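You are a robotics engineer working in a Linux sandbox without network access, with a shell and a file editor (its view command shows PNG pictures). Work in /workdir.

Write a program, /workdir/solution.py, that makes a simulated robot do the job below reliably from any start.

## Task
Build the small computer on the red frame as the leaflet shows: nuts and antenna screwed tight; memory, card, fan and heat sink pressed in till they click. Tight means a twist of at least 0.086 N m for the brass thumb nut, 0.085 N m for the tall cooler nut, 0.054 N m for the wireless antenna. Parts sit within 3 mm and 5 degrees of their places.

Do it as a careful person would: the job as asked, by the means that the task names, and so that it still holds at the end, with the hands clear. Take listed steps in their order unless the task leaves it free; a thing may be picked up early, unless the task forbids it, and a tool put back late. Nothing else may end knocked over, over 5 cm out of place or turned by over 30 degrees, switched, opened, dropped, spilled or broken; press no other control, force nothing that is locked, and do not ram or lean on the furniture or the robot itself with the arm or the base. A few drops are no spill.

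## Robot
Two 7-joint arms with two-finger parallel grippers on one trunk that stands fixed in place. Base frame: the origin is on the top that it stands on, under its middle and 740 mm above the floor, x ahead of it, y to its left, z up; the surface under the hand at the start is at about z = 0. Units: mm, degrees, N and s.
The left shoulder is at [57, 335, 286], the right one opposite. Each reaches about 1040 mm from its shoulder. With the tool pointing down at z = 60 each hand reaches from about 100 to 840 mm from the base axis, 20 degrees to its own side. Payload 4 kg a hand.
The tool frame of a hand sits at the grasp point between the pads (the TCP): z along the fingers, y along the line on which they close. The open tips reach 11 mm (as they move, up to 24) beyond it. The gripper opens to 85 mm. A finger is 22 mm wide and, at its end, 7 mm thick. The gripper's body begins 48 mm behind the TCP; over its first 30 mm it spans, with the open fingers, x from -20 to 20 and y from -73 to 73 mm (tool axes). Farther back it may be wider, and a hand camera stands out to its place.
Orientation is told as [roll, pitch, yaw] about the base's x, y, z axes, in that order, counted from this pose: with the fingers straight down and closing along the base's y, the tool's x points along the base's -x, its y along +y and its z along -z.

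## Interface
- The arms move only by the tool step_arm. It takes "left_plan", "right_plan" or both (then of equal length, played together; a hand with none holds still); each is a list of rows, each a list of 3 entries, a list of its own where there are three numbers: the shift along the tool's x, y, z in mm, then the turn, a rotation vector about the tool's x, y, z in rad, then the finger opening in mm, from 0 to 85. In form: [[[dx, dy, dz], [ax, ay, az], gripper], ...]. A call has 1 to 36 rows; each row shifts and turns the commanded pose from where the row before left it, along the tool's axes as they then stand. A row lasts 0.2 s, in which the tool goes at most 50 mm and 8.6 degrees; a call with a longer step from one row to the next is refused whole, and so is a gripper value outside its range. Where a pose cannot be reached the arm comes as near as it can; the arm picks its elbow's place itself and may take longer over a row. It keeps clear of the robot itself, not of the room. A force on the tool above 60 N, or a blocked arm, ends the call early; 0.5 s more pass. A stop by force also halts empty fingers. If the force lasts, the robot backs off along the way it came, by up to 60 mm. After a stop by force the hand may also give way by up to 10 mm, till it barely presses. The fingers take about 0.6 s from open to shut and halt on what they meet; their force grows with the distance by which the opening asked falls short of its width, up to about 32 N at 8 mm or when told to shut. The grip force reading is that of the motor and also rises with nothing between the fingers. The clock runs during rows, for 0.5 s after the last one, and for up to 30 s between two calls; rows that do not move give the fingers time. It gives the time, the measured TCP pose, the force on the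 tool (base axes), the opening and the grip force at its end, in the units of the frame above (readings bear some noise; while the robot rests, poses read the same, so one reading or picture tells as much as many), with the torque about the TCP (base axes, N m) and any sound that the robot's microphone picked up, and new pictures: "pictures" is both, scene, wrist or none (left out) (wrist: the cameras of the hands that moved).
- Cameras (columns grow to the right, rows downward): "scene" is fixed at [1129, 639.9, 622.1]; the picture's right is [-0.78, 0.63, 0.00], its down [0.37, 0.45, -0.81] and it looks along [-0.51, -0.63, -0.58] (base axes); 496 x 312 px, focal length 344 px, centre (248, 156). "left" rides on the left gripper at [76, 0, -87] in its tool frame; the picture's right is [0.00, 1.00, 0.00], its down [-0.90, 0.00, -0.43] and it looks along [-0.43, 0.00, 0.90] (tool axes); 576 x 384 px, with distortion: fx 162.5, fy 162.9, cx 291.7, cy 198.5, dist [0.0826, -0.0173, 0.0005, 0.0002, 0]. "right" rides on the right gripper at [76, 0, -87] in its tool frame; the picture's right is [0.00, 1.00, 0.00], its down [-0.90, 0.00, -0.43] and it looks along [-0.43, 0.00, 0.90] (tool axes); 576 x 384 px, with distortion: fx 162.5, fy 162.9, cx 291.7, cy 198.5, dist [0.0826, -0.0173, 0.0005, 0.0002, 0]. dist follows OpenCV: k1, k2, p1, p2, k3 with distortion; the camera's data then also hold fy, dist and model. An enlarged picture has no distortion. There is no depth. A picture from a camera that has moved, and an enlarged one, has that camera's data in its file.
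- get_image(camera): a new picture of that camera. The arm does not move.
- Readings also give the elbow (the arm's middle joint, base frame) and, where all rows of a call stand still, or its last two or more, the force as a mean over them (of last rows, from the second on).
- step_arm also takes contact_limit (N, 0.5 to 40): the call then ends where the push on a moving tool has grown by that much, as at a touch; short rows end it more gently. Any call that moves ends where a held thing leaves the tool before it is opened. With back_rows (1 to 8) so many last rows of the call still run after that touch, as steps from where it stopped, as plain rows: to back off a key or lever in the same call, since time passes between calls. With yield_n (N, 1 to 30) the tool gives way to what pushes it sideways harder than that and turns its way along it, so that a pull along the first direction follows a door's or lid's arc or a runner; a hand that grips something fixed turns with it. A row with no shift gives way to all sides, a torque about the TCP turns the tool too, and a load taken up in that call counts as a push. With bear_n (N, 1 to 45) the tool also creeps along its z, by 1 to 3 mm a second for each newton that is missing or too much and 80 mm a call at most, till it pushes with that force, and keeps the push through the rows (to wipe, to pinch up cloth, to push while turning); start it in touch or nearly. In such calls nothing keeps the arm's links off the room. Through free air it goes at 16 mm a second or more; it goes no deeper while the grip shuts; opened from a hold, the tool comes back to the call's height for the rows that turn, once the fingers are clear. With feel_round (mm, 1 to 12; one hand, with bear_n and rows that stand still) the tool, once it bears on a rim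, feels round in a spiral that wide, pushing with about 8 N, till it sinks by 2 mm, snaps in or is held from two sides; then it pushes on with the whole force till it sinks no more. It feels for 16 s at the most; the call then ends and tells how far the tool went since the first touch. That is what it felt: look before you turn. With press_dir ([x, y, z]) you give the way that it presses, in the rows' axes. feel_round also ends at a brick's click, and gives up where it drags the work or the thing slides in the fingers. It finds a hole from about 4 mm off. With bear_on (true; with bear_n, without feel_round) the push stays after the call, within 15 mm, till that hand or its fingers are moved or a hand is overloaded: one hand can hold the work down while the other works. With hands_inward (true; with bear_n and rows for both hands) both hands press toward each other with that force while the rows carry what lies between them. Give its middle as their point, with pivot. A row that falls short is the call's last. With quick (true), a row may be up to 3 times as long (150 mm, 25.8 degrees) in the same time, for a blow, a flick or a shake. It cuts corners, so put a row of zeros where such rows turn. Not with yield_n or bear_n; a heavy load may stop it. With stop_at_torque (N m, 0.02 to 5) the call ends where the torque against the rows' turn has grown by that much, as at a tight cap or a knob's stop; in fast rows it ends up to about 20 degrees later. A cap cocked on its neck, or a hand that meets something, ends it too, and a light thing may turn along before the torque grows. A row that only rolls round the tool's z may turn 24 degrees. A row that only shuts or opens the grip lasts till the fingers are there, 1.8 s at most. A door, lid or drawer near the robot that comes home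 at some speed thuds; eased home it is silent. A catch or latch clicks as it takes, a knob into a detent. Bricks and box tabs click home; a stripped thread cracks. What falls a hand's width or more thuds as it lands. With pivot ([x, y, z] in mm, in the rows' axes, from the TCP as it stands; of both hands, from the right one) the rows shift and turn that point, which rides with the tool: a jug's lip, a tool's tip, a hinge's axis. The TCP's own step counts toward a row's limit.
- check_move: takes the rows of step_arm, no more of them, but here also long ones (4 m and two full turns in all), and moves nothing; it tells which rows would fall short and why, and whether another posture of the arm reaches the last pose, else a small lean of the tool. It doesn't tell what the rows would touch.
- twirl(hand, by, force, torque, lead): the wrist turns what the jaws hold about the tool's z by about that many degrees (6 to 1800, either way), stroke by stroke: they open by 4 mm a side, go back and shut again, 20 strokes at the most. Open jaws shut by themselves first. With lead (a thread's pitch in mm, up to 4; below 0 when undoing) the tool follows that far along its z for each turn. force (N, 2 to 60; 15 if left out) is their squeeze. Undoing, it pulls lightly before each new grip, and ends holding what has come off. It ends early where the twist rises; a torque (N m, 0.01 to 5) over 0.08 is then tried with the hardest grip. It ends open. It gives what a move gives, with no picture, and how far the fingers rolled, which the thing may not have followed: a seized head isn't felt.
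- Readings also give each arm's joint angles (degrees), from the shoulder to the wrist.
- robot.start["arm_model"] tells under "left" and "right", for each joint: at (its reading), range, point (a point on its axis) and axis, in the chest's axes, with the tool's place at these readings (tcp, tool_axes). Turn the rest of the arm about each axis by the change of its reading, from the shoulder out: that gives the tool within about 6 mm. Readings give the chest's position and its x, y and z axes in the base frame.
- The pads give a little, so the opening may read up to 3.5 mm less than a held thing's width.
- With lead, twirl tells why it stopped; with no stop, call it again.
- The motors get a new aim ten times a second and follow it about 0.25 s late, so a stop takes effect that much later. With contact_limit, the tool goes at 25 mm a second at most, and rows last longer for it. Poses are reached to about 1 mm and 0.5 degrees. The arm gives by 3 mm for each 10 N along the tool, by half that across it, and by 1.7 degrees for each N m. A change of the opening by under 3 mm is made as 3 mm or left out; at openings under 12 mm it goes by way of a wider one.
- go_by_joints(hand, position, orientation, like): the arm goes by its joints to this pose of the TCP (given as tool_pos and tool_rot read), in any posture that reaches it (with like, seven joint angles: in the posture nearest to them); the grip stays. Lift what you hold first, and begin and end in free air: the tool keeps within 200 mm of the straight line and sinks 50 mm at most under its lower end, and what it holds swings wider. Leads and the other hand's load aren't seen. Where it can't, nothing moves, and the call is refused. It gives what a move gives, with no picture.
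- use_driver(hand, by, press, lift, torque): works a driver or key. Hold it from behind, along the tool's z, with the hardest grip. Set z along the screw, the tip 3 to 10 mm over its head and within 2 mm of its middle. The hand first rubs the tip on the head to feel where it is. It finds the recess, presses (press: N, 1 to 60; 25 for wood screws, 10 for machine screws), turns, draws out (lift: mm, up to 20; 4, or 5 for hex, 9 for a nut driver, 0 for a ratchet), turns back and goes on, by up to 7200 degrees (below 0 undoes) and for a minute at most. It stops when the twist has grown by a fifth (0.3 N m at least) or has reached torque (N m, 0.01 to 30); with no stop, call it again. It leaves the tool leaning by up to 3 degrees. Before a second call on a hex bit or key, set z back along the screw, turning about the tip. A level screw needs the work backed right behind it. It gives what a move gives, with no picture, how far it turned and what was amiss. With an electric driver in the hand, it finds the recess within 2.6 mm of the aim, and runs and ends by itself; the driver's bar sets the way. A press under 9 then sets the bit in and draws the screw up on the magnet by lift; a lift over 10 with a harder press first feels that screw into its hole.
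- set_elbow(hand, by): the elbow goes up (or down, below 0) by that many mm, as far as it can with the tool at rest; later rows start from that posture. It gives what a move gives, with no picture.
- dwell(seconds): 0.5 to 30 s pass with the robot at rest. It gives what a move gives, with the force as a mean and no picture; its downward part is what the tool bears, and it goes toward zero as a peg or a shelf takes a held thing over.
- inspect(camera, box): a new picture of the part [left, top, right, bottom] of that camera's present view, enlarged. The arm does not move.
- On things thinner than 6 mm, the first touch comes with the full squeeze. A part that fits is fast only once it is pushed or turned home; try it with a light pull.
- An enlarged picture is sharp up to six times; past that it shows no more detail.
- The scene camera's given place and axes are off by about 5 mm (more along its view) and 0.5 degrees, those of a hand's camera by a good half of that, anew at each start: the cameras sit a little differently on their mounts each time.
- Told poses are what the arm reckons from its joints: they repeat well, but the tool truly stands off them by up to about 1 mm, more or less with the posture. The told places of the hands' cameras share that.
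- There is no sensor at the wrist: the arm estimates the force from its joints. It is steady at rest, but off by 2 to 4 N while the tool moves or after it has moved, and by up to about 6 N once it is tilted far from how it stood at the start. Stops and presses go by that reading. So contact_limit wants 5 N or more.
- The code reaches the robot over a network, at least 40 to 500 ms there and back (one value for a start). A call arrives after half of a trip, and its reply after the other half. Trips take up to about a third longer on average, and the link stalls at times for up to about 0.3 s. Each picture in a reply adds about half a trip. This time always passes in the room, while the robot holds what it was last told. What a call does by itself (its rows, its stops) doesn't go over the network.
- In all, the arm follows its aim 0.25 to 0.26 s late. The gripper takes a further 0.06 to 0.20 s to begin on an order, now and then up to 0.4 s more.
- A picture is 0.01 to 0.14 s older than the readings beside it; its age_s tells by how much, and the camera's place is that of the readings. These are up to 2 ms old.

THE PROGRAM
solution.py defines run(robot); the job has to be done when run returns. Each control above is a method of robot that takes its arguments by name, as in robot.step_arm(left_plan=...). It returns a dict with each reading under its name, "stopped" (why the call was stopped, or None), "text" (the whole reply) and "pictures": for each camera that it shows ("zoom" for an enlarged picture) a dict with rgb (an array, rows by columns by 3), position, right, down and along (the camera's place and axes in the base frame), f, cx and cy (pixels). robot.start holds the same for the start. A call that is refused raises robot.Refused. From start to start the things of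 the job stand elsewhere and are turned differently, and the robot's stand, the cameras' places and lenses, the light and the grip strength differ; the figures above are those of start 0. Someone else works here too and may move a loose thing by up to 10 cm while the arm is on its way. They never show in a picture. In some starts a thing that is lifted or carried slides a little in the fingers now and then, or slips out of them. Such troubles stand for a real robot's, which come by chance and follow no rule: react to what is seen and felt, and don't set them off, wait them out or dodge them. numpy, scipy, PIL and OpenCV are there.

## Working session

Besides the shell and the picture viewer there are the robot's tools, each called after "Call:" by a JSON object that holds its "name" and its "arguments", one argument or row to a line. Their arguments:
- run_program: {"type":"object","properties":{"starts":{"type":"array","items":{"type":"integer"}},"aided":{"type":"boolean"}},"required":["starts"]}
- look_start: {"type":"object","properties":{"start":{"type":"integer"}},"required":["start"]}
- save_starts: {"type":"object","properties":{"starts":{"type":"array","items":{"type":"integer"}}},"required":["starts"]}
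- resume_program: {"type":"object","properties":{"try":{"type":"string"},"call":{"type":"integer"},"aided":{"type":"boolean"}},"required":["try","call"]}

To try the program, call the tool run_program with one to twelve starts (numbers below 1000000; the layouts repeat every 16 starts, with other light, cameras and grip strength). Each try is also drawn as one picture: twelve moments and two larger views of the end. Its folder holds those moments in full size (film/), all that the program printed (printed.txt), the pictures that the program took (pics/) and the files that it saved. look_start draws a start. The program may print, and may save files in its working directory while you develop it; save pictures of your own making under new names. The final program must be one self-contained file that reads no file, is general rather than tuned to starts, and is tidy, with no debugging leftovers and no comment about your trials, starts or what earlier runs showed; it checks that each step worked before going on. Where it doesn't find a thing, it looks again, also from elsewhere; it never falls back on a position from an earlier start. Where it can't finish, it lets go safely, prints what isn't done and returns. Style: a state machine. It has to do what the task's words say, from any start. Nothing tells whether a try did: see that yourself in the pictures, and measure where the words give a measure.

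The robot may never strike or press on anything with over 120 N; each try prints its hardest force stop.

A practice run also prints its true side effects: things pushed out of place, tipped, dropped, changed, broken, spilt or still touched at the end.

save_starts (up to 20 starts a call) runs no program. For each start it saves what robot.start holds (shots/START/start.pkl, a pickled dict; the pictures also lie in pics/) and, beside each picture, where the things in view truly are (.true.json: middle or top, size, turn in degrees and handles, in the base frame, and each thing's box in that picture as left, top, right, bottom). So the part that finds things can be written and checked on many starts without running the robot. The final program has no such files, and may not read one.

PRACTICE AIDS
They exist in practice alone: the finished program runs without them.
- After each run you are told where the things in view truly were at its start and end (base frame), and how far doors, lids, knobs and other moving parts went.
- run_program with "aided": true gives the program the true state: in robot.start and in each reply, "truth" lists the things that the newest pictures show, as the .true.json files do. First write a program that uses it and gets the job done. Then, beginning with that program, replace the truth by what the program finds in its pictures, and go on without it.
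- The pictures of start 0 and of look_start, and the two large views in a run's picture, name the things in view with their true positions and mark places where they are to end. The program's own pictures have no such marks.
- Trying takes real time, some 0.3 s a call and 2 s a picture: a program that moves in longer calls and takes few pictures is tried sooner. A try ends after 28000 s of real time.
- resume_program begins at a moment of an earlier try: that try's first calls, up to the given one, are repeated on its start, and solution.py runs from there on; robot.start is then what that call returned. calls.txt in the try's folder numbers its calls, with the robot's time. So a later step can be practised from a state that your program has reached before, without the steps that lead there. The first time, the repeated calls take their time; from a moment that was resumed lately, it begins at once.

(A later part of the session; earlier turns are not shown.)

```bash
cd /workdir && cat src/i_scout.py; sort -k2 -n v/mem.log | tail -3
```

```text
# --------------------------------------------------------------------------
# Moving over the bench, and keeping what is known of it true.
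# --------------------------------------------------------------------------

class Crew:
    """Both arms. One works at a time, while the other waits at its side."""

    CLEARANCE = 18.0    # over what is known to stand there
    BLIND = 140.0       # height of the TCP while something may stand where it isn't known

    def __init__(self, robot, bench):
        self.bench = bench
        self.arms = Arm(robot, 'left'), Arm(robot, 'right')

    def other(self, arm):
        return self.arms[1 - self.arms.index(arm)]

    def nearest(self, point):
        return min(self.arms, key=lambda arm: np.linalg.norm(point - arm.shoulder))

    @staticmethod
    def outline(arm, opening):
        """Points on the hand and on what it holds."""
        groups = hand_skin(float(round(max(opening, arm.opening))), float(round(min(opening, arm.opening))))
        if arm.load:
            groups += ((carry(arm.load.pose, skin([arm.load.part.shape.bounds], 12)), 6.0),)
        return groups

    def clear_over(self, arm, pose):
        """The pose, raised as far as the open hand needs."""
        room = self.bench.relief().headroom(pose[None], self.outline(arm, 85), 6)[0]
        height = max(pose[2, 3] + max(self.CLEARANCE - room, 0), 0 if self.bench.complete else self.BLIND)
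        return arm.within_reach(at_height(pose, height))

    def cross(self, arm, goal, opening=None):
        """Rises as far as is needed, crosses, and comes straight down on the goal."""
        opening = arm.asked if opening is None else opening
        relief, groups = self.bench.relief(*(hand.load.part for hand in self.arms if hand.load)), self.outline(arm, arm.opening if arm.load else opening)
        for height in np.arange(90 if self.bench.complete else self.BLIND, 480, 20):
            start, end = (arm.within_reach(at_height(pose, height)) if pose[2, 3] < height else pose for pose in (arm.aim, goal))
            path = arm.sweep(start, end)
            if relief.headroom(np.array([start, *path]), groups, 22).min() > self.CLEARANCE:
                break
        arm.go(start, opening, *path, goal, rest=1)

    def park(self, arm):
        if apart(arm.pose, arm.rest_pose)[0] > 30:
            self.cross(arm, arm.rest_pose)

    def travel(self, arm, goal, opening=None):
        self.park(self.other(arm))
        self.cross(arm, goal, opening)


class Scout:
    """Finds things with the hands' cameras."""

    FAINT, SURE = 0.3, 0.6      # likeness, from afar
    BORNE_OUT = 0.22            # worth, from close by
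    STILL_THERE = -0.12         # worth, in a single picture that may show little of a thing

    def __init__(self, robot, crew, bench):
        self.robot, self.crew, self.bench = robot, crew, bench
        self.calibrated, self.rounds = [], 0

    # -- the bench as a whole

    def find_frame(self):
        pictures = self.robot.start['pictures']
        frame = spot_frame([View(pictures['scene'])] + [View(pictures[arm.name]) for arm in self.crew.arms])
        for arm, y in itertools.product(self.crew.arms, (250, 0)):
            if frame is None:
                self.crew.travel(arm, arm.within_reach(arm.posed((600, y * arm.side, 330), -Z, 0)), 85)
                frame = spot_frame([arm.look([30, 0, 546, 344])])
        if frame is None:
            raise Trouble('the red frame is nowhere to be seen')
        self.bench.frame = Thing(FRAME, frame)

    def calibrate(self, arm):
        frame, views = self.bench.frame, []
        way = (frame.middle - arm.shoulder) * (1, 1, 0)
        middle = (frame.middle - unit(way) * max(np.linalg.norm(way) - 640, 0)) * (1, 1, 0)
        for roll, height, aside, back in ((90, 210, 30, 0), (0, 170, 0, 40), (-80, 140, -10, 10), (140, 150, -50, 50)):
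            position = middle + aside * arm.side * np.cross(Z, unit(way)) - back * unit(way) + height * Z
            self.crew.travel(arm, arm.within_reach(arm.posed(position, -Z, roll * arm.side), 715), 85)
            views.append(arm.look_at(frame.corners))
        pad_view = arm.look_at(carry(arm.pose, pads_shape(arm.opening).points), 5)
        starts = scattered(frame.pose, FRAME, (0,), (0,), (0,) if self.calibrated else (0, 180))
        error, pose, support = max((calibrate(start, views, pad_view) for start in starts), key=lambda result: result[2])
        if support < 0.6:
            raise Trouble(f'the {arm.name} camera does not show the frame as expected')
        # Both arms are made to agree on where the frame is, and that it stands on the table.
        if not self.calibrated:
            frame.pose = shift(*pose[:2, 3], 0) @ turn(Z, heading(pose[:3, 0]))
        arm.anchor = arm.bias = frame.middle - carry(pose, FRAME.middle)
        arm.mount_error, arm.tones = error, tone_curves(views)
        self.calibrated.append(arm)

    def overview(self, arm):
        """Pictures of the arm's side of the bench, from other places each time."""
        views = []
        for station in range(5):
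            zigzag, onward = 45 * (-1) ** (station + self.rounds), 30 + 100 * station + 37 * (self.rounds % 3)
            camera = shift(self.bench.frame.middle * (1, 1, 0) + (zigzag - 50, arm.side * onward, 220))
            self.crew.travel(arm, arm.within_reach(camera @ turn(Z, 90 * arm.side) @ DOWNWARD @ shift(-55, 0, 0), 715), 85)
            views += [arm.look(box) for box in ((90, 60, 330, 220), (254, 60, 494, 220))] + [arm.look((70, 0, 514, 296))]
        return views

    def find_fixtures(self, views):
        mat, share = find_mat(self.bench.frame.pose, views)
        if share < 0.1:
            raise Trouble('the mat cannot be made out')
        leaflet, score = find_leaflet(mat, views)
        self.bench.mat, self.bench.clearings = Thing(MAT, mat), find_clearings(mat, views)
        if score > self.FAINT:
            self.bench.fixtures.append(Thing(LEAFLET, leaflet))

    def survey(self):
        views = []
        for arm in self.crew.arms:
            if arm not in self.calibrated:
                self.calibrate(arm)
            views += self.overview(arm)
        if not self.bench.mat:
            self.find_fixtures(views[2::3])
        del views[2::3]
        self.search(views)

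    def search(self, views):
        """Searches the views for all the parts that are missing."""
        bench, margin = self.bench, 110 + 60 * min(self.rounds, 3)
        region = np.transpose([bench.mat.corners.min(0) - (margin, margin - 80, 0), bench.mat.corners.max(0) + margin - 80])[:2]
        doubtful = []
        for kind in KINDS:
            wanted = bench.missing(kind)
            found = self.candidates(kind, views, region, anyhow=self.rounds > 0) if wanted else []
            sure = max([self.SURE] + [score + 0.06 for _, score in found[wanted:]])
            for pose, score in found:
                (self.add if score > sure else doubtful.append)(Thing(kind.shape, pose, kind))
            if kind is PROCESSOR and not self.rounds:
                self.find_empty_holder(CARD, views, region)
        for thing in doubtful:
            if bench.missing(thing.kind) and not self.taken(thing) and self.match(thing, self.examine(thing)) and not self.taken(thing):
                self.add(thing)
        self.rounds += 1

    def taken(self, thing):
        """Whether something else is known to be where this thing seems to be."""
        return any(within(inverse(a.pose)[None], b.core, a.shape.solids, -0.5)[0] for other in self.bench.things(thing)
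                   if other.shape is not thing.kind.holder for a, b in ((thing, other), (other, thing)))

    def add(self, thing):
        self.bench.loose.append(thing)
        if thing.kind.holder and thing.pose[2, 2] > 0.96:
            thing.pose = thing.shape.levelled(thing.pose)
            thing.holder = Thing(thing.kind.holder, thing.pose)
            self.bench.fixtures.append(thing.holder)

    def find_empty_holder(self, kind, views, region):
        poses, scores = sweep_views(Likeness(kind.holder, views, self.bench.hiding()), (UPRIGHT,), region, (MAT_TOP,), 2)
        if len(poses) and scores[0] > self.SURE:
            self.bench.fixtures.append(Thing(kind.holder, kind.holder.rested(kind.holder.levelled(poses[0]), MAT_TOP)))

    def candidates(self, kind, views, region, anyhow, without=()):
        """The likeliest places of a kind, with their scores: as it stands at the start, or anyhow and on anything."""
        others = self.bench.hiding(*without)
        searches = [(Likeness(kind.shape, views, others), kind.levels + (MAT_TOP / 2,) * (anyhow and min(kind.levels) > MAT_TOP))]
        if anyhow:
            searches += [(Likeness(kind.shape, views, others, over=level + 10, ground='any'), (level,)) for level in (PLATE_TOP, BOARD_SEAT + 2)]
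        stances = kind.stances if anyhow else (UPRIGHT, *(stance for stance in kind.rests if kind.topples and stance is not UPRIGHT))
        results = [sweep_views(likeness, stances, region if k == 0 else self.footprint(region), levels, kind.turns or 360)
                   for k, (likeness, levels) in enumerate(searches)]
        poses, scores = (np.concatenate(column) for column in zip(*results))
        found = []
        for best in np.argsort(-scores)[:(scores > self.FAINT).sum()]:
            middle = carry(poses[best], kind.shape.middle)
            if all(np.linalg.norm(middle - carry(pose, kind.shape.middle)) > max(kind.shape.radius / 2, 14) for pose, _ in found):
                found.append((poses[best], scores[best]))
        return found[:4]

    def footprint(self, region):
        """The part of the region that the frame covers."""
        corners = self.bench.frame.corners[:, :2]
        return np.clip(np.transpose([corners.min(0), corners.max(0)]), region[:, :1], region[:, 1:])

    # -- single things

    def examine(self, thing, reach=25.0):
        """Two pictures of a thing and of what is within reach of it, from sides that show it well."""
        arm, rolls = self.crew.nearest(thing.middle), np.arange(-120, 121, 40)
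        height = thing.corners[:, 2].max() + 35 + 0.6 * (thing.shape.radius + reach)
        poses = [arm.within_reach(arm.posed((*thing.middle[:2], height), -Z, roll) @ shift(-10, 0, 0)) for roll in rolls]
        hidden = np.array([self.hidden(thing, carry(tool, arm.MOUNT[:3, 3])) for tool in poses])
        views = []
        for _ in range(2):
            best = np.argmin(hidden + np.abs(rolls - arm.roll) / 1000)
            hidden[np.abs(rolls - rolls[best]) < 70] += 1
            self.crew.travel(arm, self.crew.clear_over(arm, poses[best]), 85)
            views.append(arm.look_at(thing.corners, reach))
        return views

    def tracer(self, thing, views):
        foot, frame = thing.shape.heights(thing.pose)[0], self.bench.frame
        on_frame = frame and within(inverse(frame.pose)[None], thing.middle[None] * (1, 1, 0) + 10 * Z, FRAME.solids[:1], 10)[0]
        return Tracer(thing.shape, views, thing.middle, self.bench.hiding(thing, thing.holder), 30, foot + 4,
                      'any' if on_frame or foot > 10 else 'ground')

    def match(self, thing, views):
        """Brings a thing's pose up to date, if the views show it close to where it was; tells whether they do."""
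        shape, kind, starts = thing.shape, thing.kind, []
        ways = np.array([turn(Z, yaw) @ over for over in (UPRIGHT, UPSIDE_DOWN) for yaw in range(0, 360 // (kind.turns or 360), 90)])
        if shape.radius < 25:
            starts = [shift(thing.middle) @ turn(Z, yaw) @ stance @ shift(-shape.middle) for yaw in range(0, 360, 20) for stance in kind.stances]
        pose, worth = settle(self.tracer(thing, views), thing.pose, ways, starts, 0.04 if kind.topples else 0.12)
        if worth < self.BORNE_OUT:
            return False
        others, fine = self.bench.hiding(thing), (0.8, 0.6, 0.5)
        pose = fit(shape, pose, views, shape.step, others, fine)[0]
        if np.abs(carry(pose, shape.landmarks) - carry(shape.levelled(pose), shape.landmarks)).max() < min(0.4 + shape.radius / 50, 1.2):
            pose = fit(shape, shape.levelled(pose), views, shape.step * (1, 1, 1, 0.01, 0.01, 1), others, fine)[0]
        if thing.holder and not thing.examined and pose[2, 2] > 0.99:
            thing.holder.pose = pose
        thing.pose, thing.examined = pose, True
        return True

    def check_neighbours(self, part):
        """Looks closely at the tall things beside a part, which the hand has to pass."""
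        for thing in self.bench.loose:
            distance = np.linalg.norm((carry(thing.pose, thing.shape.points) - part.middle)[:, :2], axis=1).min()
            if not thing.examined and distance < 75 and thing.corners[:, 2].max() > part.middle[2] + 35:
                self.match(thing, self.examine(thing))

    def locate(self, thing):
        """Looks at a loose thing closely, and round about if it is gone; tells whether it was found."""
        if self.match(thing, self.examine(thing)):
            return True
        region = thing.middle[:2, None] + (-125, 125)
        for pose, _ in self.candidates(thing.kind, self.examine(thing, 125), region, True, (thing, thing.holder))[:2]:
            thing.pose = pose
            if self.match(thing, self.examine(thing)):
                return True
        return False

    def hidden(self, thing, eye):
        """The share of a thing that others hide from this place."""
        points = thing.middle + 0.8 * (thing.corners - thing.middle)
        return np.any([piercing(pose, shape.solids, points, eye) for shape, pose in self.bench.hiding(thing, thing.holder)], 0).mean()

    def confirm(self, thing, view, freedom=(1, 1, 0.05, 0.02, 0.02, 1)):
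        """Corrects a thing's pose a little, for the hand that took the picture; tells whether it is still there."""
        if self.hidden(thing, view.eye) > 0.6:
            return True
        shape, tracer = thing.shape, self.tracer(thing, [view])
        sigma = shape.step * freedom
        trials = tracer.pulled(round_about(shape, thing.pose[None], 120, 8 * sigma), 2 * sigma, (3, 2, 1.4, 1, 0.6))
        moved = np.linalg.norm(carry(trials, shape.landmarks) - carry(thing.pose, shape.landmarks), axis=2).max(1)
        worths = tracer.worth(trials) - 0.04 * np.minimum(moved, 5)
        if worths.max() < self.STILL_THERE or moved[worths.argmax()] > 4:
            return False
        thing.pose = fit(shape, trials[worths.argmax()], [view], sigma, self.bench.hiding(thing), (0.8, 0.6, 0.5))[0]
        return True

    # -- what is in a hand, and where it goes

    @staticmethod
    def follow(load, view):
        """Notes how the held part has slid in the fingers since its first picture. It is likeliest to slide down, or not at all."""
        shape, before = load.part.shape, view.tool @ load.pose
        if load.marks is None:
            load.marks = marks_on(shape, before, view)
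            return
        tracker = Tracker(shape, view, carry(before, shape.middle), load.marks)
        across, pads = view.tool[:3, 1], carry(view.tool, (tip_reach(load.grip.widths[0]) - 8) * Z)
        pads = axes_pose(pads, across, across[2] * across - Z + 0.2 * view.tool[:3, 2])
        slides = itertools.product((-6, -3, 0, 3, 6), np.arange(-6, 13, 1.5), shape.step[4] * np.arange(-9, 10, 3))
        trials = pads @ np.array([shift(x, 0, z) @ turn(Y, angle) for x, z, angle in slides]) @ inverse(pads) @ before
        trials = tracker.pulled(trials, shape.step * (0.1, 0.05, 1, 0.01, 0.5, 0.01), (1.6, 1.2, 0.8, 0.6, 0.4), pads)
        slides = np.abs([gap(np.eye(4), move) for move in inverse(pads) @ trials @ inverse(before) @ pads]) / shape.step
        worths = tracker.evidence(trials) - slides @ (0.06, 0, 0.01, 0, 0.02, 0) - 0.06 * np.minimum(np.linalg.norm(slides, axis=1) / 2, 1)
        if worths.max() > 0:
            load.pose = inverse(view.tool) @ trials[worths.argmax()]
        load.part.pose = view.tool @ load.pose

    def align(self, views, point, host=None):
        """Brings the pose of the frame, with all that is on it, up to date near a point; tells whether the views bear it out."""
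        bench, near = self.bench, np.arange(-5, 5.1, 0.5)
        bases = [bench.frame, *bench.mounted[:1]]
        steps = np.array(list(itertools.product(near, near, (0,), (0,), (0,), (-1.2, -0.6, 0, 0.6, 1.2))), float)
        changes, worths = jolted(np.tile(np.eye(4), (len(steps), 1, 1)), steps, point), 0
        for view in views:
            marks = np.hstack([visible_edges(thing.shape, thing.pose, view, bench.hiding(thing)) @ thing.pose[:3, :3].T
                               + [[thing.pose[:3, 3]], [0 * Z]] for thing in bases])
            tracker = Tracker(FRAME, view, point, np.float32(marks[:, ::1 + marks.shape[1] // 500]))
            worths += np.concatenate([tracker.evidence(part) for part in np.array_split(changes, 8)]) / len(views)
        best = np.argmax(worths - 0.015 * np.linalg.norm(steps, axis=1))

        def change(x):
            return nudged(shift(point), x) @ shift(-point) @ changes[best]

        sightings = [Sighting(thing.shape, view, lambda x, thing=thing, view=view: (change(x) @ thing.pose, view.pose), bench.hiding(thing))
                     for thing in bases for view in views]
        x, support = adjust(sightings, (0.7, 0.7, 0.4, 0.002, 0.002, 0.2), (0.9, 0.7, 0.5))
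        if support < 0.45:
            return False
        bench.move_frame(change(x))
        if host and host not in bases:
            host.pose = fit(host.shape, host.pose, views, (0.5, 0.5, 0.02, 0.002, 0.002, 0.7), bench.hiding(host), (1, 0.7, 0.5))[0]
        return True

    def check_frame(self, arm):
        """Looks at the whole frame, and searches for it if it has been moved."""
        frame, near = self.bench.frame, range(-110, 111, 10)
        self.crew.travel(arm, arm.within_reach(arm.posed(frame.middle + (-30, 0, 210), -Z, 90 * arm.side), 715))
        views = [arm.look_at(frame.corners, 70)]
        if not self.align(views, frame.middle):
            poses = scattered(frame.pose, FRAME, near, near, range(-20, 21, 5))
            self.bench.move_frame(likeliest(Likeness(FRAME, views), poses, (6, 6, 0, 0, 0, 2), 7)[0] @ inverse(frame.pose))
            if not self.align(views, frame.middle):
                raise Trouble('the frame cannot be made out')
20:58:37 1754 0.49
20:37:36 1755 0.42
20:54:37 1767 0.46
```

```bash
cd /workdir && cat runs/018_start48/printed.txt | cut -c1-160; python3 lg.py 018_start48 0 150 n | cut -c1-200 | head -150
```

```text
brass thumb nut, verify: it is not to be seen in its place
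brass thumb nut, locate: it is gone from where it was
brass thumb nut, seat: it went down beside its thread
brass thumb nut, verify: it sits 10.5 mm aside, -2.6 mm high and 0 degrees off
brass thumb nut, pick: the fingers met something
brass thumb nut, verify: it is not to be seen in its place
brass thumb nut, pick: there is no way to take it to its place
SKIPPED brass thumb nut
processor, pick: there is no way to take it to its place
processor, pick: there is no way to take it to its place
processor, pick: there is no way to take it to its place
processor, pick: there is no way to take it to its place
processor, pick: there is no way to take it to its place
SKIPPED processor
tall cooler nut, seat: it went down beside its thread
tall cooler nut, seat: it went down beside its thread
tall cooler nut, seat: it went down beside its thread
tall cooler nut, line_up: the frame is not where it was
tall cooler nut, verify: it is not to be seen in its place
SKIPPED tall cooler nut
tall cooler nut, locate: it is gone from where it was
tall cooler nut, verify: it is not to be seen in its place
tall cooler nut, locate: it is gone from where it was
tall cooler nut, seat: it went down beside its thread
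tall cooler nut, seat: it went down beside its thread
SKIPPED tall cooler nut
memory module, verify: it sits 6.9 mm aside, 7.5 mm high and 27 degrees off
memory module, pick: there is no way to take it to its place
memory module, pick: there is no way to take it to its place
memory module, pick: there is no way to take it to its place
memory module, pick: there is no way to take it to its place
SKIPPED memory module
memory module, pick: there is no way to take it to its place
memory module, pick: there is no way to take it to its place
memory module, pick: there is no way to take it to its place
memory module, pick: there is no way to take it to its place
memory module, pick: there is no way to take it to its place
SKIPPED memory module
antenna, verify: it is not to be seen in its place
antenna, locate: it is gone from where it was
antenna, choose: it is nowhere to be seen
antenna, pick: there is no way to take it to its place
antenna, pick: there is no way to take it to its place
SKIPPED antenna
drive, seat: it does not go in
drive, seat: it does not go in
drive, carry: it cannot be put anywhere as it is held
drive, carry: it cannot be put anywhere as it is held
drive, carry: it cannot be put anywhere as it is held
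SKIPPED drive
drive, verify: it sits 2.8 mm aside, -4.4 mm high and 0 degrees off
drive, seat: it does not go in
drive, seat: it does not go in
The computer is built.
t 2139 real 3929 cpu 321 rss 275 pics 501
== prepare motherboard t0
== survey motherboard t15
#34 t59 r 3 [646.7 -70.4 210.3] [-0.2 0.1 -65.9] F [0.7 -1.0 0.9] w 85.1 J7 80.5
#44 t78 r 3 [679.5 -99.4 219.0] [0.1 -0.1 -90.1] F [0.6 -0.3 -0.1] w 85.1 J7 62.1
 CAND motherboard [('0.77' [723.0 -298.0 44.0] 'err [-2.2 -2.8] fo') ('0.38' [783.0 -287.0 50.0] 'err [58.2 7.6] fo') ('0.38' [731.0 -22
 CAND power supply [('0.77' [750.0 296.0 27.0] 'err [-0.1 -4 ] fo') ('0.47' [523.0 -97.0 26.0] 'err [-227.5 -397.4') ('0.44' [527.0 -316
 CAND graphics card [('0.70' [533.0 -78.0 36.0] 'err [-2 -2.6] fo') ('0.53' [715.0 -216.0 34.0] 'err [179.8 -141 ') ('0.52' [532.0 -1
 CAND drive [('0.75' [539.0 202.0 58.0] 'err [-0.8 2.3] fo') ('0.74' [538.0 309.0 52.0] 'err [-2.1 4.5] fo')]
 CAND memory module [('0.68' [733.0 176.0 24.0] 'err [-1.7 -4.1] fo') ('0.67' [738.0 219.0 21.0] 'err [2.9 -5.7] fo') ('0.57' [787.0 223
 CAND cooler [('0.83' [563.0 -383.0 18.0] 'err [-2.1 -2.8] fo') ('0.45' [505.0 -302.0 19.0] 'err [-60.2 78.2] ') ('0.45' [504.0 -108.0 
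 CAND fan [('0.87' [519.0 -302.0 12.0] 'err [-2.7 -2.3] fo') ('0.54' [698.0 195.0 12.0] 'err [175.9 495 ] ') ('0.49' [729.0 194.0 12.0]
 CAND processor [('0.65' [782.0 366.0 18.0] 'err [2.1 -4.4] fo') ('0.38' [415.0 112.0 20.0] 'err [-364.5 -258.4') ('0.37' [778.0 349.0 
 CAND heat sink [('0.77' [531.0 -205.0 13.0] 'err [-2.3 -2.4] fo') ('0.42' [758.0 188.0 10.0] 'err [224.6 391.4] ') ('0.42' [776.0 188.0,
 CAND brass thumb nut [('0.67' [480.0 218.0 14.0] 'err [3.6 -1.7] fo') ('0.56' [692.0 352.0 14.0] 'err [-2.2 -2.7] fo') ('0.38' [491.0 -
 CAND tall cooler nut [('0.78' [528.0 106.0 21.0] 'err [-6.7 0.7] fo') ('0.72' [531.0 44.0 22.0] 'err [-4.1 -0.9] fo') ('0.58' [421.0 11
 CAND antenna [('0.74' [595.0 376.0 31.0] 'err [0.4 1.3] foot') ('0.66' [685.0 191.0 28.0] 'err [89.9 -183.8') ('0.62' [706.0 191.0 28
 MATCH brass thumb nut True pic 40 0.78 [695.1 355.3 9.4] err [1.1 0.3] foot -4.6 yaw +0.0 tilt 0/0
== choose motherboard t118
== locate motherboard t118
 MATCH motherboard True pic 42 1.12 [722.4 -297.3 44.3] err [-2.6 -2.3] foot +0.1 yaw -0.1 tilt 0/0
== pick motherboard t129
 CONFIRM True pic 44 moved [0.4 -0.5 0.1 0.1 0 -0 ] err [-2.2 -2.8] foot -0.0 yaw -0.1 tilt 0/0
#76 t141 r 9 cl7} [725.2 -368.8 62.1] [0.1 -0.1 -179.9] F [1.2 -0.2 0.1] w 29.6 J7 -2.8
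#77 t143 r 3 [725.1 -368.8 62.4] [0.1 -0.1 -179.8] F [0.2 -1.1 2.1] w 21.8 J7 -2.8
 FOLLOW pic 45 first err [-2.2 -2.8] foot -0.0 yaw -0.1 tilt 0/0
#79 t145 r 4 cl22} [725.4 -368.8 80.9] [0.2 -0.1 -179.9] F [1.2 0.8 -2.1] w 21.8 J7 -2.6
== carry motherboard t145
== line_up motherboard t145
 FOLLOW pic 46 slid 0.1 0.0 err [-2.2 -2.4] foot -0.1 yaw -0.3 tilt 0/0
 ALIGN True pic 46 sup 0.85 by [2 -0.5 0.6] frame [683.3 -68.2 0.6 -0 ]
 FOLLOW pic 47 slid 0.2 0.0 err [-2.7 -3.4] foot +0.5 yaw -0.3 tilt 0/0
 ALIGN True pic 47 sup 0.88 by [-0.1 -0.4 0.1] frame [683.2 -68.6 0.6 0 ]
== seat motherboard t150
#85 t153 r 11 cl7} [682.2 -139.1 71.2] [0.0 -0.2 178.6] F [-1.1 -0.4 -0.5] w 21.8 J7 -24.6 STOP 6: touch
#86 t155 r 9 cl9} [682.0 -138.4 69.6] [-0.1 -0.1 178.8] F [1.0 1.1 -2.9] w 21.8 J7 -24.5 STOP 6: touch
#87 t161 r 10 {'bear_n': 8 'feel_round': 3} [684.7 -139.8 60.1] [-0.2 1.8 179.6] F [2.2 0.1 -3.2] w 21.8 J7 -24.3 the right tool went since the first touch: [2.0 -0.8 -8.8] | STOP 10: it sank and bear
== let_go motherboard t161
 HEIGHT -0.4 rest 0.0 []
#88 t162 r 3 [684.9 -139.7 60.1] [-0.1 1.8 179.6] F [1.1 0.2 0.0] w 30.3 J7 -24.3
== verify motherboard t164
 ALIGN True pic 48 sup 0.83 by [-0.5 0.7 -0.1] frame [682.7 -67.9 0.6 -0 ]
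 MATCH motherboard True pic 48 0.97 [682.8 -67.8 42.5] err [-2.2 -2.8] foot +0.3 yaw -0.3 tilt 0/0
== mount motherboard t168
== choose brass thumb nut t168
== locate brass thumb nut t168
 MATCH brass thumb nut True pic 50 0.64 [476.7 220.5 5.6] err [0.7 0.5] foot -2.4 yaw +0.0 tilt 0/0
 MATCH drive True pic 52 0.56 [541.2 199.7 54.4] err [1.2 -0.3] foot -1.5 yaw -1.6 tilt 0/0
== pick brass thumb nut t189
 CONFIRM True pic 54 moved [-0.3 -0.1 0.6 0.1 -0.2 26.6] err [0.4 0.4] foot -1.8 yaw +0.0 tilt 0/0
#105 t200 l 9 cl7} [474.8 217.6 27.9] [-0.2 5.3 -112.8] F [0.4 0.0 0.0] w 22.6 J7 -85.3
#106 t202 l 3 [476.0 218.0 28.7] [-0.2 5.3 -112.8] F [-2.1 0.9 -1.2] w 14.8 J7 -85.2
 FOLLOW pic 55 first err [0.4 0.4] foot -1.8 yaw +0.0 tilt 0/1
#108 t203 l 4 cl22} [475.5 218.1 47.1] [-0.1 5.3 -112.8] F [-0.9 1.4 -0.7] w 14.8 J7 -86.6
== carry brass thumb nut t203
== line_up brass thumb nut t203
 FOLLOW pic 56 slid 0.2 0.2 err [0.5 -0.7] foot -2.0 yaw +0.0 tilt 1/1
 ALIGN True pic 56 sup 0.78 by [3.9 1.5 0.4] frame [688.3 -68.1 1 -1.3] err [3.5 -3.1] foot +1.0 yaw -1.6 tilt 0/0
 FOLLOW pic 57 slid 0.5 0.7 err [-0.1 -0.9] foot -1.8 yaw +0.0 tilt 1/1
 ALIGN True pic 57 sup 0.86 by [-0.5 -0.4 0.3] frame [687.9 -68.6 1.2 -1.4] err [3 -3.5] foot +1.2 yaw -1.7 tilt 0/0
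== seat brass thumb nut t211
#114 t215 l 8 cl7} [606.4 -141.7 63.3] [0.0 5.6 119.7] F [0.5 2.6 0.4] w 14.8 J7 14.0 STOP 8: touch
#115 t216 l 4 cl9} [606.2 -141.3 63.2] [-0.1 5.9 120.2] F [-0.6 2.5 7.9] w 14.8 J7 13.4
== let_go brass thumb nut t216
 HEIGHT 6.5 rest 4.3 []
#116 t218 l 3 [606.1 -141.2 63.3] [-0.1 5.8 120.1] F [0.0 2.9 1.3] w 22.9 J7 13.4
#118 t220 l 3 [606.0 -140.9 83.2] [-0.1 5.8 120.1] F [1.4 3.3 -1.3] w 22.9 J7 13.7
== verify brass thumb nut t220
#120 t226 l 3 [400.1 499.0 329.8] [-0.1 0.2 -152.9] F [-1.1 2.0 -0.1] w 22.9 J7 0.2
 ALIGN True pic 58 sup 0.86 by [-3 -1.5 -0.6] frame [683 -68.2 0.7 -0 ] err [-1.8 -3.1] foot +0.7 yaw -0.3 tilt 0/0
 MATCH brass thumb nut False pic 58 -0.07 [607.7 -143.2 41.3] err [-9.3 37.8] foot +30.3 yaw +0.0 tilt 0/90
== set_back brass thumb nut t232 it is not to be seen in its place
== recover brass thumb nut t232
 ALIGN True pic 60 sup 0.93 by [0.9 0.8 -0.1] frame [682.7 -67.4 0.5 -1.4] err [-2.1 -2.4] foot +0.5 yaw -1.6 tilt 0/0
== locate brass thumb nut t243
 MATCH brass thumb nut False pic 61 -0.07 [607.7 -143.2 41.3] err [-9.3 37.8] foot +30.3 yaw +0.0 tilt 0/90
#133 t261 r 3 [605.3 -132.0 167.1] [-0.1 0.2 119.5] F [0.1 0.9 -0.7] w 85.1 J7 -75.5
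 CAND brass thumb nut [('0.64' [610.0 -42.0 36.0] 'err [1.6 99.6] fo') ('0.54' [612.0 -142.0 35.0] 'err [3.9 0.1] foot') ('0.54' [685.0 
 MATCH brass thumb nut False pic 65 0.17 [609.6 -42.4 35.9] err [-7.4 138.6] foot +22.1 yaw +0.0 tilt 147/90
 MATCH brass thumb nut False pic 67 0.04 [611.9 -141.9 34.8] err [-5.1 39.1] foot +22.7 yaw +0.0 tilt 171/90
== set_back brass thumb nut t276 it is gone from where it was
== recover brass thumb nut t276
== survey brass thumb nut t276
```

```bash
cd /workdir && cat src/c_view.py src/h_find.py; cat dq.py dr.py ds2.py t52.py; ls runs/018_start48 runs/018_start48/pics | head -30
```

```text
# --------------------------------------------------------------------------
# Pictures, and fitting shapes to them.
# --------------------------------------------------------------------------

class View:
    """One picture with its camera; for a hand's camera also the hand's pose and opening."""

    def __init__(self, picture, mount=np.eye(4), tones=None, tool=None, opening=85.0):
        self.rgb = picture['rgb']
        self.height, self.width = self.rgb.shape[:2]
        self.focal = np.array([picture['f'], picture.get('fy', picture['f'])])
        self.centre = np.array([picture['cx'], picture['cy']]) - 0.5
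        self.bend = np.asarray(picture.get('dist', np.zeros(5)), float)
        self.told = axes_pose(picture['position'], picture['down'], picture['along'])
        self.pose = self.told @ mount
        self.tones, self.tool, self.opening = tones, tool, opening
        self.eye = self.pose[:3, 3]

    @cached_property
    def smooth(self):
        return smoothed(self.rgb)

    @cached_property
    def hsv(self):
        rgb = cv2.GaussianBlur(self.rgb, (0, 0), 0.8)
        return cv2.split(cv2.cvtColor(rgb if self.tones is None else cv2.LUT(rgb, self.tones), cv2.COLOR_RGB2HSV_FULL))

    @cached_property
    def edges(self):
        return edge_map(smoothed(self.rgb))

    def project(self, points, pose=None):
        pose = self.pose if pose is None else pose
        x, y, z = pose[:3, :3].T.astype(points.dtype) @ points.reshape(-1, 3).T - (pose[:3, 3] @ pose[:3, :3]).astype(points.dtype)[:, None]
        flat = np.array([x, y]) / np.maximum(z, 1)
        if self.bend.any():
            square = np.minimum((flat ** 2).sum(0), 4)
            flat = flat * (1 + self.bend[0] * square + self.bend[1] * square ** 2)
        flat *= self.focal[:, None].astype(flat.dtype)
        flat += self.centre[:, None].astype(flat.dtype)
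        return flat.T.reshape(*points.shape[:-1], 2)

    def on_level(self, pixels, z):
        """Where the lines of sight through these pixels meet the level z."""
        flat = bent = (np.asarray(pixels, float) - self.centre) / self.focal
        for _ in range(8 * self.bend.any()):
            square = np.minimum((flat ** 2).sum(-1, keepdims=True), 4.0)
            flat = bent / (1 + self.bend[0] * square + self.bend[1] * square ** 2)
        rays = np.concatenate([flat, np.ones_like(flat[..., :1])], -1) @ self.pose[:3, :3].T
        return self.eye + rays * (z - self.eye[2]) / np.minimum(rays[..., 2:], -1e-3)

    def scale(self, point):
        """Pixels per mm at a point."""
        return self.focal[0] / max((point - self.eye) @ self.pose[:3, 2], 20.0)

    def holds(self, pixels, border=3):
        u, v = pixels[..., 0], pixels[..., 1]
        return (u > border) & (v > border) & (u < self.width - 1 - border) & (v < self.height - 1 - border)

    def frames(self, points, border=3):
        return self.holds(self.project(points), border)

    def sees(self, points, others=(), fingers=True):
        """Which points lie in the picture with neither the hand nor the other things in front."""
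        clear = self.frames(points)
        if self.tool is not None and fingers:
            clear[clear] = ~piercing(self.tool, np.vstack(finger_solids(self.opening)), points[clear], self.eye, -0.8)
        for shape, pose in others:
            clear[clear] = ~piercing(pose, shape.solids, points[clear], self.eye, -0.3)
        return clear

    def soft_maps(self, tints, blur):
        """The maps of these colours, one under the other, and that of the edges, blurred by so many pixels and
        shrunk to suit; also the factor by which they are shrunk."""
        shrink = 2 ** int(np.log2(max(blur / 1.1, 1)))

        def soft(image, sigma):
            small = cv2.resize(image, None, fx=1 / shrink, fy=1 / shrink, interpolation=cv2.INTER_AREA)
            return cv2.GaussianBlur(small, (0, 0), max(sigma / shrink, 0.3))

        return np.vstack([soft(tint_map(self.hsv, name), 0.6 * blur) for name in tints]), soft(self.edges, blur), shrink


def smoothed(rgb):
    return cv2.GaussianBlur(rgb.astype(np.float32), (0, 0), 0.8)


def sample(image, pixels):
    """Interpolated values of an image at pixels given in an array of any shape."""
    rows = np.ascontiguousarray(pixels, np.float32).reshape(len(pixels), -1, 2)
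    values = [cv2.remap(image, part, None, cv2.INTER_LINEAR, borderMode=cv2.BORDER_REPLICATE)
              for part in np.array_split(rows, len(rows) // 30000 + 1)]
    return np.concatenate(values).reshape(*pixels.shape[:-1], *image.shape[2:])


def visible_edges(shape, pose, view, others=(), fingers=True):
    """The edge points in sight and the edges' directions there, in the shape's frame."""
    points, tangents = shape.edges(carry(inverse(pose), view.eye))
    placed = carry(pose, points)
    keep = view.sees(placed, others, fingers)
    keep[keep] = ~piercing(pose, shape.solids, placed[keep], view.eye)
    return np.array([points[keep], tangents[keep]])


def edge_profiles(view, pixels, normals, reach):
    """The steps in colour along each normal, at every half pixel: their offsets, sizes and clearness."""
    offsets = np.arange(-np.ceil(reach) - 1.5, np.ceil(reach) + 1.6, 0.5)
    along = normals[:, ::-1] * (1, -1)
    spots = (pixels[:, None, None] + offsets[None, :, None, None] * normals[:, None, None]
             + np.array([-1.5, 0, 1.5])[None, None, :, None] * along[:, None, None])
    colours = sample(view.smooth, spots).mean(2)
    size = np.linalg.norm(colours[:, 2:] - colours[:, :-2], axis=2)
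    return offsets[1:-1], size, np.tanh(size / (7 + 0.07 * colours[:, 1:-1].mean(2)))


def match_edges(view, pixels, normals, reach):
    """For each point, how far along its normal the likeliest edge lies, and how clear that edge is."""
    offsets, size, clear = edge_profiles(view, pixels, normals, reach)
    before, here, after = size[:, :-2], size[:, 1:-1], size[:, 2:]
    peak = (here >= before) & (here > after)
    merit = peak * clear[:, 1:-1] * here ** 0.3 * np.exp(-(offsets[1:-1] / reach) ** 2)
    rows, best = np.arange(len(pixels)), merit.argmax(1)
    a, b, c = before[rows, best], here[rows, best], after[rows, best]
    fine = np.clip(0.25 * (a - c) / np.minimum(a - 2 * b + c, -1e-6), -0.5, 0.5)
    return offsets[1:-1][best] + fine, clear[:, 1:-1][rows, best] * peak[rows, best]


@dataclass
class Sighting:
    """A shape in a picture. place(x) gives the shape's pose and the camera's pose for the unknowns x."""
    shape: Shape
    view: View
    place: object
    others: tuple = ()
    fingers: bool = True


def adjust(sightings, sigma, reaches):
    """Moves the unknowns (prior: zero, give or take sigma) till the shapes' edges lie on the pictures' edges.

    Returns the unknowns and the share of the visible edges that found support.
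    """
    sigma = np.asarray(sigma, float)
    x, support = np.zeros(len(sigma)), 0.0
    for reach in reaches:
        slopes, misses, weights, limits = [], [], [], []
        for item in sightings:
            pose, camera = item.place(x)
            seen_as = item.view.pose @ inverse(camera) @ pose
            points, tangents = visible_edges(item.shape, seen_as, item.view, item.others, item.fingers)
            if len(points) < 4:
                continue
            pixels, onward = item.view.project(carry(seen_as, [points, points + 0.1 * tangents]))
            normals = unit(onward - pixels)[:, ::-1] * (1, -1)
            limit = max(1.5, reach * item.view.scale(carry(seen_as, points.mean(0))))
            miss, weight = match_edges(item.view, pixels, normals, limit)
            moved = [item.place(x + 0.01 * axis) for axis in np.eye(len(x))]
            slopes.append(np.column_stack([
                ((item.view.project(carry(p, points), c) - pixels) * normals).sum(1) / 0.01 for p, c in moved]))
            misses.append(miss)
            weights.append(weight ** 2)
            limits.append(np.full(len(miss), limit))
        if not misses:
            return x, 0.0
        slope, miss, weight, limit = (np.concatenate(v) for v in (slopes, misses, weights, limits))
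        step = np.zeros(len(x))
        for _ in range(6):
            trust = 0.3 * weight / (1 + ((miss - slope @ step) / (0.4 * limit)) ** 2) ** 2
            step = np.linalg.solve(slope.T @ (slope * trust[:, None]) + np.diag(sigma ** -2),
                                   slope.T @ (trust * miss) - x / sigma ** 2)
        x = x + step
        support = np.mean((np.abs(miss - slope @ step) < 0.8 * limit) & (weight > 0.15))
    return x, support


def fit(shape, pose, views, sigma, others=(), reaches=(2.0, 1.4, 1.0, 0.7, 0.5, 0.4), axes=np.eye(4)):
    """The pose near this one that suits the pictures best, and its share of supported edges; sigma counts along the axes."""
    local = inverse(axes) @ pose @ shift(shape.middle)

    def placed(x):
        return axes @ nudged(local, x) @ shift(-shape.middle)

    x, support = adjust([Sighting(shape, view, lambda x, view=view: (placed(x), view.pose), others) for view in views], sigma, reaches)
    return placed(x), support


# --------------------------------------------------------------------------
# Finding the frame, the mat and the leaflet, and where the hands' cameras truly sit.
# --------------------------------------------------------------------------

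def likeliest(likeness, poses, sigma, blur):
    """The best pose that can be reached from the best of these, and its score."""
    poses = np.array(poses)
    poses = distinct(poses, likeness(poses, blur, stride=2), likeness.shape, 2 * blur, 2, 2)
    poses, scores = climb(likeness, poses, np.array(sigma, float), np.geomspace(blur, 1.5, 7))
    return poses[0], scores[0]


def scattered(pose, shape, xs, ys, yaws, zs=(0,)):
    """The pose, shifted by all of these and turned about the shape's middle."""
    steps = np.array(list(itertools.product(xs, ys, zs, (0,), (0,), yaws)), float)
    return list(jolted(np.tile(pose, (len(steps), 1, 1)), steps, shape.middle))


def spot_frame(views):
    """The frame's rough pose from wide pictures, or None."""
    poses, near = [], range(-45, 46, 15)
    for view in views:
        _, _, stats, middles = cv2.connectedComponentsWithStats((tint_map(view.hsv, 'red') > 128).astype(np.uint8))
        for point, pixels in zip(view.on_level(middles[1:], PLATE_TOP), stats[1:, cv2.CC_STAT_AREA]):
            if 12000 < pixels / view.scale(point) ** 2 < 90000:
                poses += scattered(shift((point - FRAME.middle) * (1, 1, 0)), FRAME, near, near, range(0, 360, 10))
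    if not poses:
        return None
    pose, score = likeliest(Likeness(FRAME, views), poses, (10, 10, 0, 0, 0, 4), 10)
    return pose if score > 0.3 else None


def calibrate(frame, views, pad_view):
    """Fits a camera's mounting to the frame, seen from several sides, and to the finger pads.

    Returns the mounting's error, the frame's pose and the share of supported edges.
    """
    near = range(-20, 21, 10)
    frame = likeliest(Likeness(FRAME, views[:1]), scattered(frame, FRAME, near, near, (-4, 0, 4), near), (5, 5, 5, 0, 0, 2), 6)[0]
    frame = fit(FRAME, frame, views[:1], (9, 9, 9, 0.5, 0.5, 3), reaches=(6, 5, 4, 3, 2, 1.5))[0]
    closer = frame[2, 3] / -views[0].told[2, 2]
    frame = shift(closer * views[0].told[:3, 2]) @ frame
    frame = shift(*frame[:2, 3], 0) @ turn(Z, heading(frame[:3, 0]))
    error, support = shift(0, 0, closer), 0.0
    for pad_views, height, reaches in (((), 0.1, (7, 6, 5, 4, 3, 2, 1.5, 1)), ((pad_view,), 1.0, (1.5, 1.2, 1, 0.7, 0.5, 0.4))):
        sightings = [Sighting(FRAME, view, lambda x, view=view: (nudged(frame, x[6:]), view.told @ nudged(error, x)))
                     for view in views]
        sightings += [Sighting(pads_shape(view.opening), view, lambda x, view=view: (view.tool, view.told @ nudged(error, x)),
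                               fingers=False) for view in pad_views]
        x, support = adjust(sightings, (3, 3, 6, 0.4, 0.4, 0.4, 5, 5, height, 0.1, 0.1, 1), reaches)
        error, frame = nudged(error, x), nudged(frame, x[6:])
    return error, frame, support


def ground_maps(pose, views, pitch):
    """A grid on the table round the pose, with maps of how well the views show mat at its points, and wood."""
    grid = carry(pose, np.stack(np.broadcast_arrays(*np.ogrid[-320:321:pitch, -640:641:pitch], MAT_TOP / 2), -1))
    shown, seen = np.zeros((2, *grid.shape[:2])), 0.1
    for view in views:
        pixels = view.project(grid)
        weight = view.holds(pixels) * (view.eye[2] / np.linalg.norm(grid - view.eye, axis=-1)) ** 6
        shown += [weight * sample(tint_map(view.hsv, name), pixels) / 255 for name in ('mat', 'wood')]
        seen += weight
    return grid, shown / seen


def find_mat(frame, views):
    """The pose of the mat that the frame stands on, and the share of it that shows."""
    found, cells = [], tuple(np.ptp(MAT.bounds, axis=0)[1::-1].astype(int) // 8)
    for yaw in range(-12, 13, 2):
        pose = shift(carry(frame, FRAME.middle * (1, 1, 0))) @ turn(Z, heading(frame[:3, 0]) + yaw)
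        grid, (mat, wood) = ground_maps(pose, views, 8)
        shares = cv2.blur(mat - wood, cells, borderType=cv2.BORDER_CONSTANT)
        pose[:2, 3] = grid.reshape(-1, 3)[shares.argmax(), :2]
        found.append((shares.max(), pose))
    share, pose = max(found, key=lambda item: item[0])
    return fit(MAT, pose, views, (6, 6, 0.1, 0.02, 0.02, 1), reaches=(12, 9, 6, 4, 3, 2))[0], share


def find_clearings(mat, views):
    """Points on the bare mat and on the table on the robot's side of it, and how far the ground is bare round each."""
    grid, maps = ground_maps(mat, views, 4)
    x, y, _ = np.moveaxis(carry(inverse(mat), grid), -1, 0)
    on_mat, before = ((np.abs(y) < MAT.bounds[1, 1]) & side for side in (np.abs(x) < MAT.bounds[1, 0], x < MAT.bounds[0, 0]))
    room = sum(4 * cv2.distanceTransform(np.uint8(where & (shows > 0.3)), cv2.DIST_L2, 5) for where, shows in zip((on_mat, before), maps))
    grid[..., 2] = MAT_TOP * on_mat
    chosen = ((room > 12) & (x > MAT.bounds[0, 0] - 90))[::3, ::3]
    return grid[::3, ::3][chosen], room[::3, ::3][chosen]


def find_leaflet(mat, views):
    """The pose of the leaflet, which stands between the mat and the robot, and its score."""
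    poses = scattered(shift(mat[:3, 3]), LEAFLET_MARGIN, range(-400, -159, 12), range(-360, 361, 24), range(-20, 21, 5))
    return likeliest(Likeness(LEAFLET_MARGIN, views, ground='wood'), poses, (8, 20, 0, 0, 0, 3), 8)
from dr import *
RUNS=[f'017_start{s}' for s in (32,34,35,37,41,44,45)]
def raw_view(run,n,err=np.eye(4),opening=85.3,tones=None,anchor=0):
    p=pic(zooms(run)[n]); p['position']=np.add(p['position'],anchor); v=View(p,err,tones,opening=opening); v.tool=v.told@inverse(Arm.MOUNT); v.n=n; return v
def cal(run,fresh=False):
    f=f'/workdir/v/cal_{run}.pkl'
    if fresh or not os.path.exists(f):
        s=int(run.split('start')[1]); out=[]
        for k in (0,1):
            vs=[raw_view(run,20*k+i) for i in range(5)]; c=calibrate(origin(s),vs[:4],vs[4]); out.append((*c,tone_curves(vs[:4]),carry(origin(s),FRAME.middle)-carry(c[1],FRAME.middle)))
        pickle.dump(out,open(f,'wb'))
    return pickle.load(open(f,'rb'))
_arm={}
def new_views(r):
    run=r['run']
    if not run.startswith('017'): return views_of(r)
    if run not in _arm:
        _arm[run]=[m[1] for m in re.findall(r'#(\d+) t\d+ inspect (l|r)',open(f'/workdir/runs/{run}/log.txt').read())]
    cs=[cal(run)['lr'.index(_arm[run][d['n']])] for d in r['views']]
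    return [raw_view(run,d['n'],c[0],d['opening'],*c[3:]) for d,c in zip(r['views'],cs)]
def bench_of(r):
    s=r['bench']; b=Bench(); b.frame=Thing(FRAME,s['frame']); b.mat=Thing(MAT,s['mat'])
    b.fixtures=[Thing(LEAFLET if n=='leaflet' else KIND[n[7:]].holder,p) for n,p,_ in s['fixtures']]
    b.loose=[Thing(KIND[n].shape,p,KIND[n],None if h is None else b.fixtures[h]) for n,p,h in s['loose']]
    b.mounted=[Thing(KIND[n].shape,p,KIND[n]) for n,p,h in s['mounted']]
    t=next((t for t in b.loose if 'pose' in r and t.kind.name==r['kind'] and np.allclose(t.pose,r['pose'])),None)
    if t is None and 'kind' in r: t=Thing(KIND[r['kind']].shape,r['pose'],KIND[r['kind']])
    return b,t
TRUE_NAMES={MOTHERBOARD:'mother',SUPPLY:'power',CARD:'card',DRIVE:'drive',MEMORY:'memory',COOLER:'cooler block',FAN:'fan',PROCESSOR:'processor',HEAT_SINK:'sink',THUMB_NUT:'thumb',TALL_NUT:'tall',ANTENNA:'antenna'}
def truth_of(r,kind,pose):
    m=carry(pose,kind.shape.middle); ts=[t for t in r['truth'] if TRUE_NAMES[kind] in t['name']]
    return min(ts,key=lambda t:np.linalg.norm(m-t['centre'])) if ts else None
def err_of(r,kind,pose):
    t=truth_of(r,kind,pose)
    if t is None: return None
    n=kind.turns; yaw=wrapped((heading(pose[:3,0])-t['yaw']+90)*n)/n if n else 0
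    return np.r_[(carry(pose,kind.shape.middle)-t['centre'])[:2],kind.shape.heights(pose)[0]-t['foot_top_z'][0],yaw,angle_between(pose[:3,2],Z),t['tilt']]
if __name__=='__main__':
    print(Arm.MOUNT)
    for run in RUNS:
        for e,F,sup,*_ in cal(run,True): print(re.sub(' +',' ',f'{run} err {G(e)} frame {G(inverse(origin(int(run[9:])))@F)} {sup:.2f}'))
from ds2 import *
def records(run):
    out=[]; f=open(f'/workdir/runs/{run}/D.pkl','rb')
    while True:
        try: out.append(pickle.load(f))
        except Exception: break
    for r in out: r['run']=run
    return out
_z={}
def views_of(r):
    z=_z.setdefault(r['run'],zooms(r['run']))
    return [revive(dict(d,rgb=np.array(Image.open(z[d['n']]).convert('RGB')))) for d in r['views']]
KIND={k.name:k for k in KINDS}
def find(run,n,f=None):
    return next(r for r in records(run) if any(v['n']==n for v in r['views']) and (f is None and r['f']!='align' or r['f']==f))
ORG={1:(-50,50),2:(-50,-50),6:(-50,-50),9:(-50,-50),4:(-100,0),7:(-100,0),15:(-100,0),10:(-100,-50),12:(-150,50)}
def origin(s): return shift(*np.add((685,-65),ORG.get(s%16,(0,0))),0)
def mounts(run):
    v=records(run)[0]['views'][0]; return inverse(v['tool'])@v['told']
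def view_at(run,n,err=np.eye(4),opening=85.3):
    v=View(pic(zooms(run)[n]),err,opening=opening); v.tool=v.told@inverse(TM); v.n=n; return v
TM=mounts('017_start32')
from mock import *
import resource,os
def rss(): return round(resource.getrusage(0).ru_maxrss/1e3)
def pic(f):
    d=json.load(open(f[:-4]+'.json')); d['rgb']=np.array(Image.open(f).convert('RGB')); return d
def zooms(run): return sorted(f for f in glob.glob(f'/workdir/runs/{run}/pics/*_zoom.png'))
FULL=[17,18,19,20,22,24,28,30,31]
def survey_set(s,run='016'):
    """bench with frame, scout, 30 views"""
    m=Mock(s); m.start['pictures']={n:pic(f'/workdir/runs/{run}_start{s}/pics/000_{n}.png') for n in('left','right','scene')}
    b=Bench(); c=Crew(m,b); sc=Scout(m,c,b); fs=zooms(f'{run}_start{s}'); cache=f'/workdir/v/cal{s}.pkl'; views=[]
    cal=pickle.load(open(cache,'rb')) if os.path.exists(cache) else {}
    if not cal: sc.find_frame(); fr=b.frame.pose
    for k,a in enumerate(c.arms):
        if a.name not in cal:
            vs=[a.view_of(pic(f)) for f in fs[20*k:20*k+5]]; cal[a.name]=calibrate(fr,vs[:4],vs[4]); fr=cal[a.name][1]
        a.mount_error=cal[a.name][0]; b.frame=Thing(FRAME,cal[a.name][1]); views+=[a.view_of(pic(f)) for f in fs[20*k+5:20*k+20]]
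    pickle.dump(cal,open(cache,'wb')); return b,sc,views
from t6 import NAMES
def shot_truth(s):
    out={}
    for f in glob.glob(f'/workdir/shots/{s%16}/pics/*.true.json'):
        for t in json.load(open(f))['things']: out[(t['name'],tuple(t['centre']))]=t
    return list(out.values())
def terr(tr,kind,pose):
    m=carry(pose,kind.shape.middle); ts=[t for t in tr if NAMES[kind] in t['name']]
    return min([np.linalg.norm(m-t['centre']) for t in ts] or [-1])
from dq import *
ims=[]
for a in sys.argv[2:]:
    s,n,*box=a.split(':'); run=f'{sys.argv[1]}_start{s}'; im=np.array(Image.open(zooms(run)[int(n)]).convert('RGB'))
    x0,y0,w=map(int,box) if box else (0,0,im.shape[1]); im=im[y0:y0+w*2//3,x0:x0+w]
    ims.append(np.uint8(255*(cv2.resize(im,(780,520),interpolation=cv2.INTER_CUBIC)/255)**.7))
sheet(ims,2)
runs/018_start48:
D.pkl
calls.txt
film
film.png
log.txt
pics
printed.txt
solution.py

runs/018_start48/pics:
000_left.json
000_left.png
000_right.json
000_right.png
000_scene.json
000_scene.png
007_zoom.json
007_zoom.png
009_zoom.json
009_zoom.png
012_zoom.json
012_zoom.png
015_zoom.json
015_zoom.png
016_zoom.json
016_zoom.png
019_zoom.json
019_zoom.png
020_zoom.json
```

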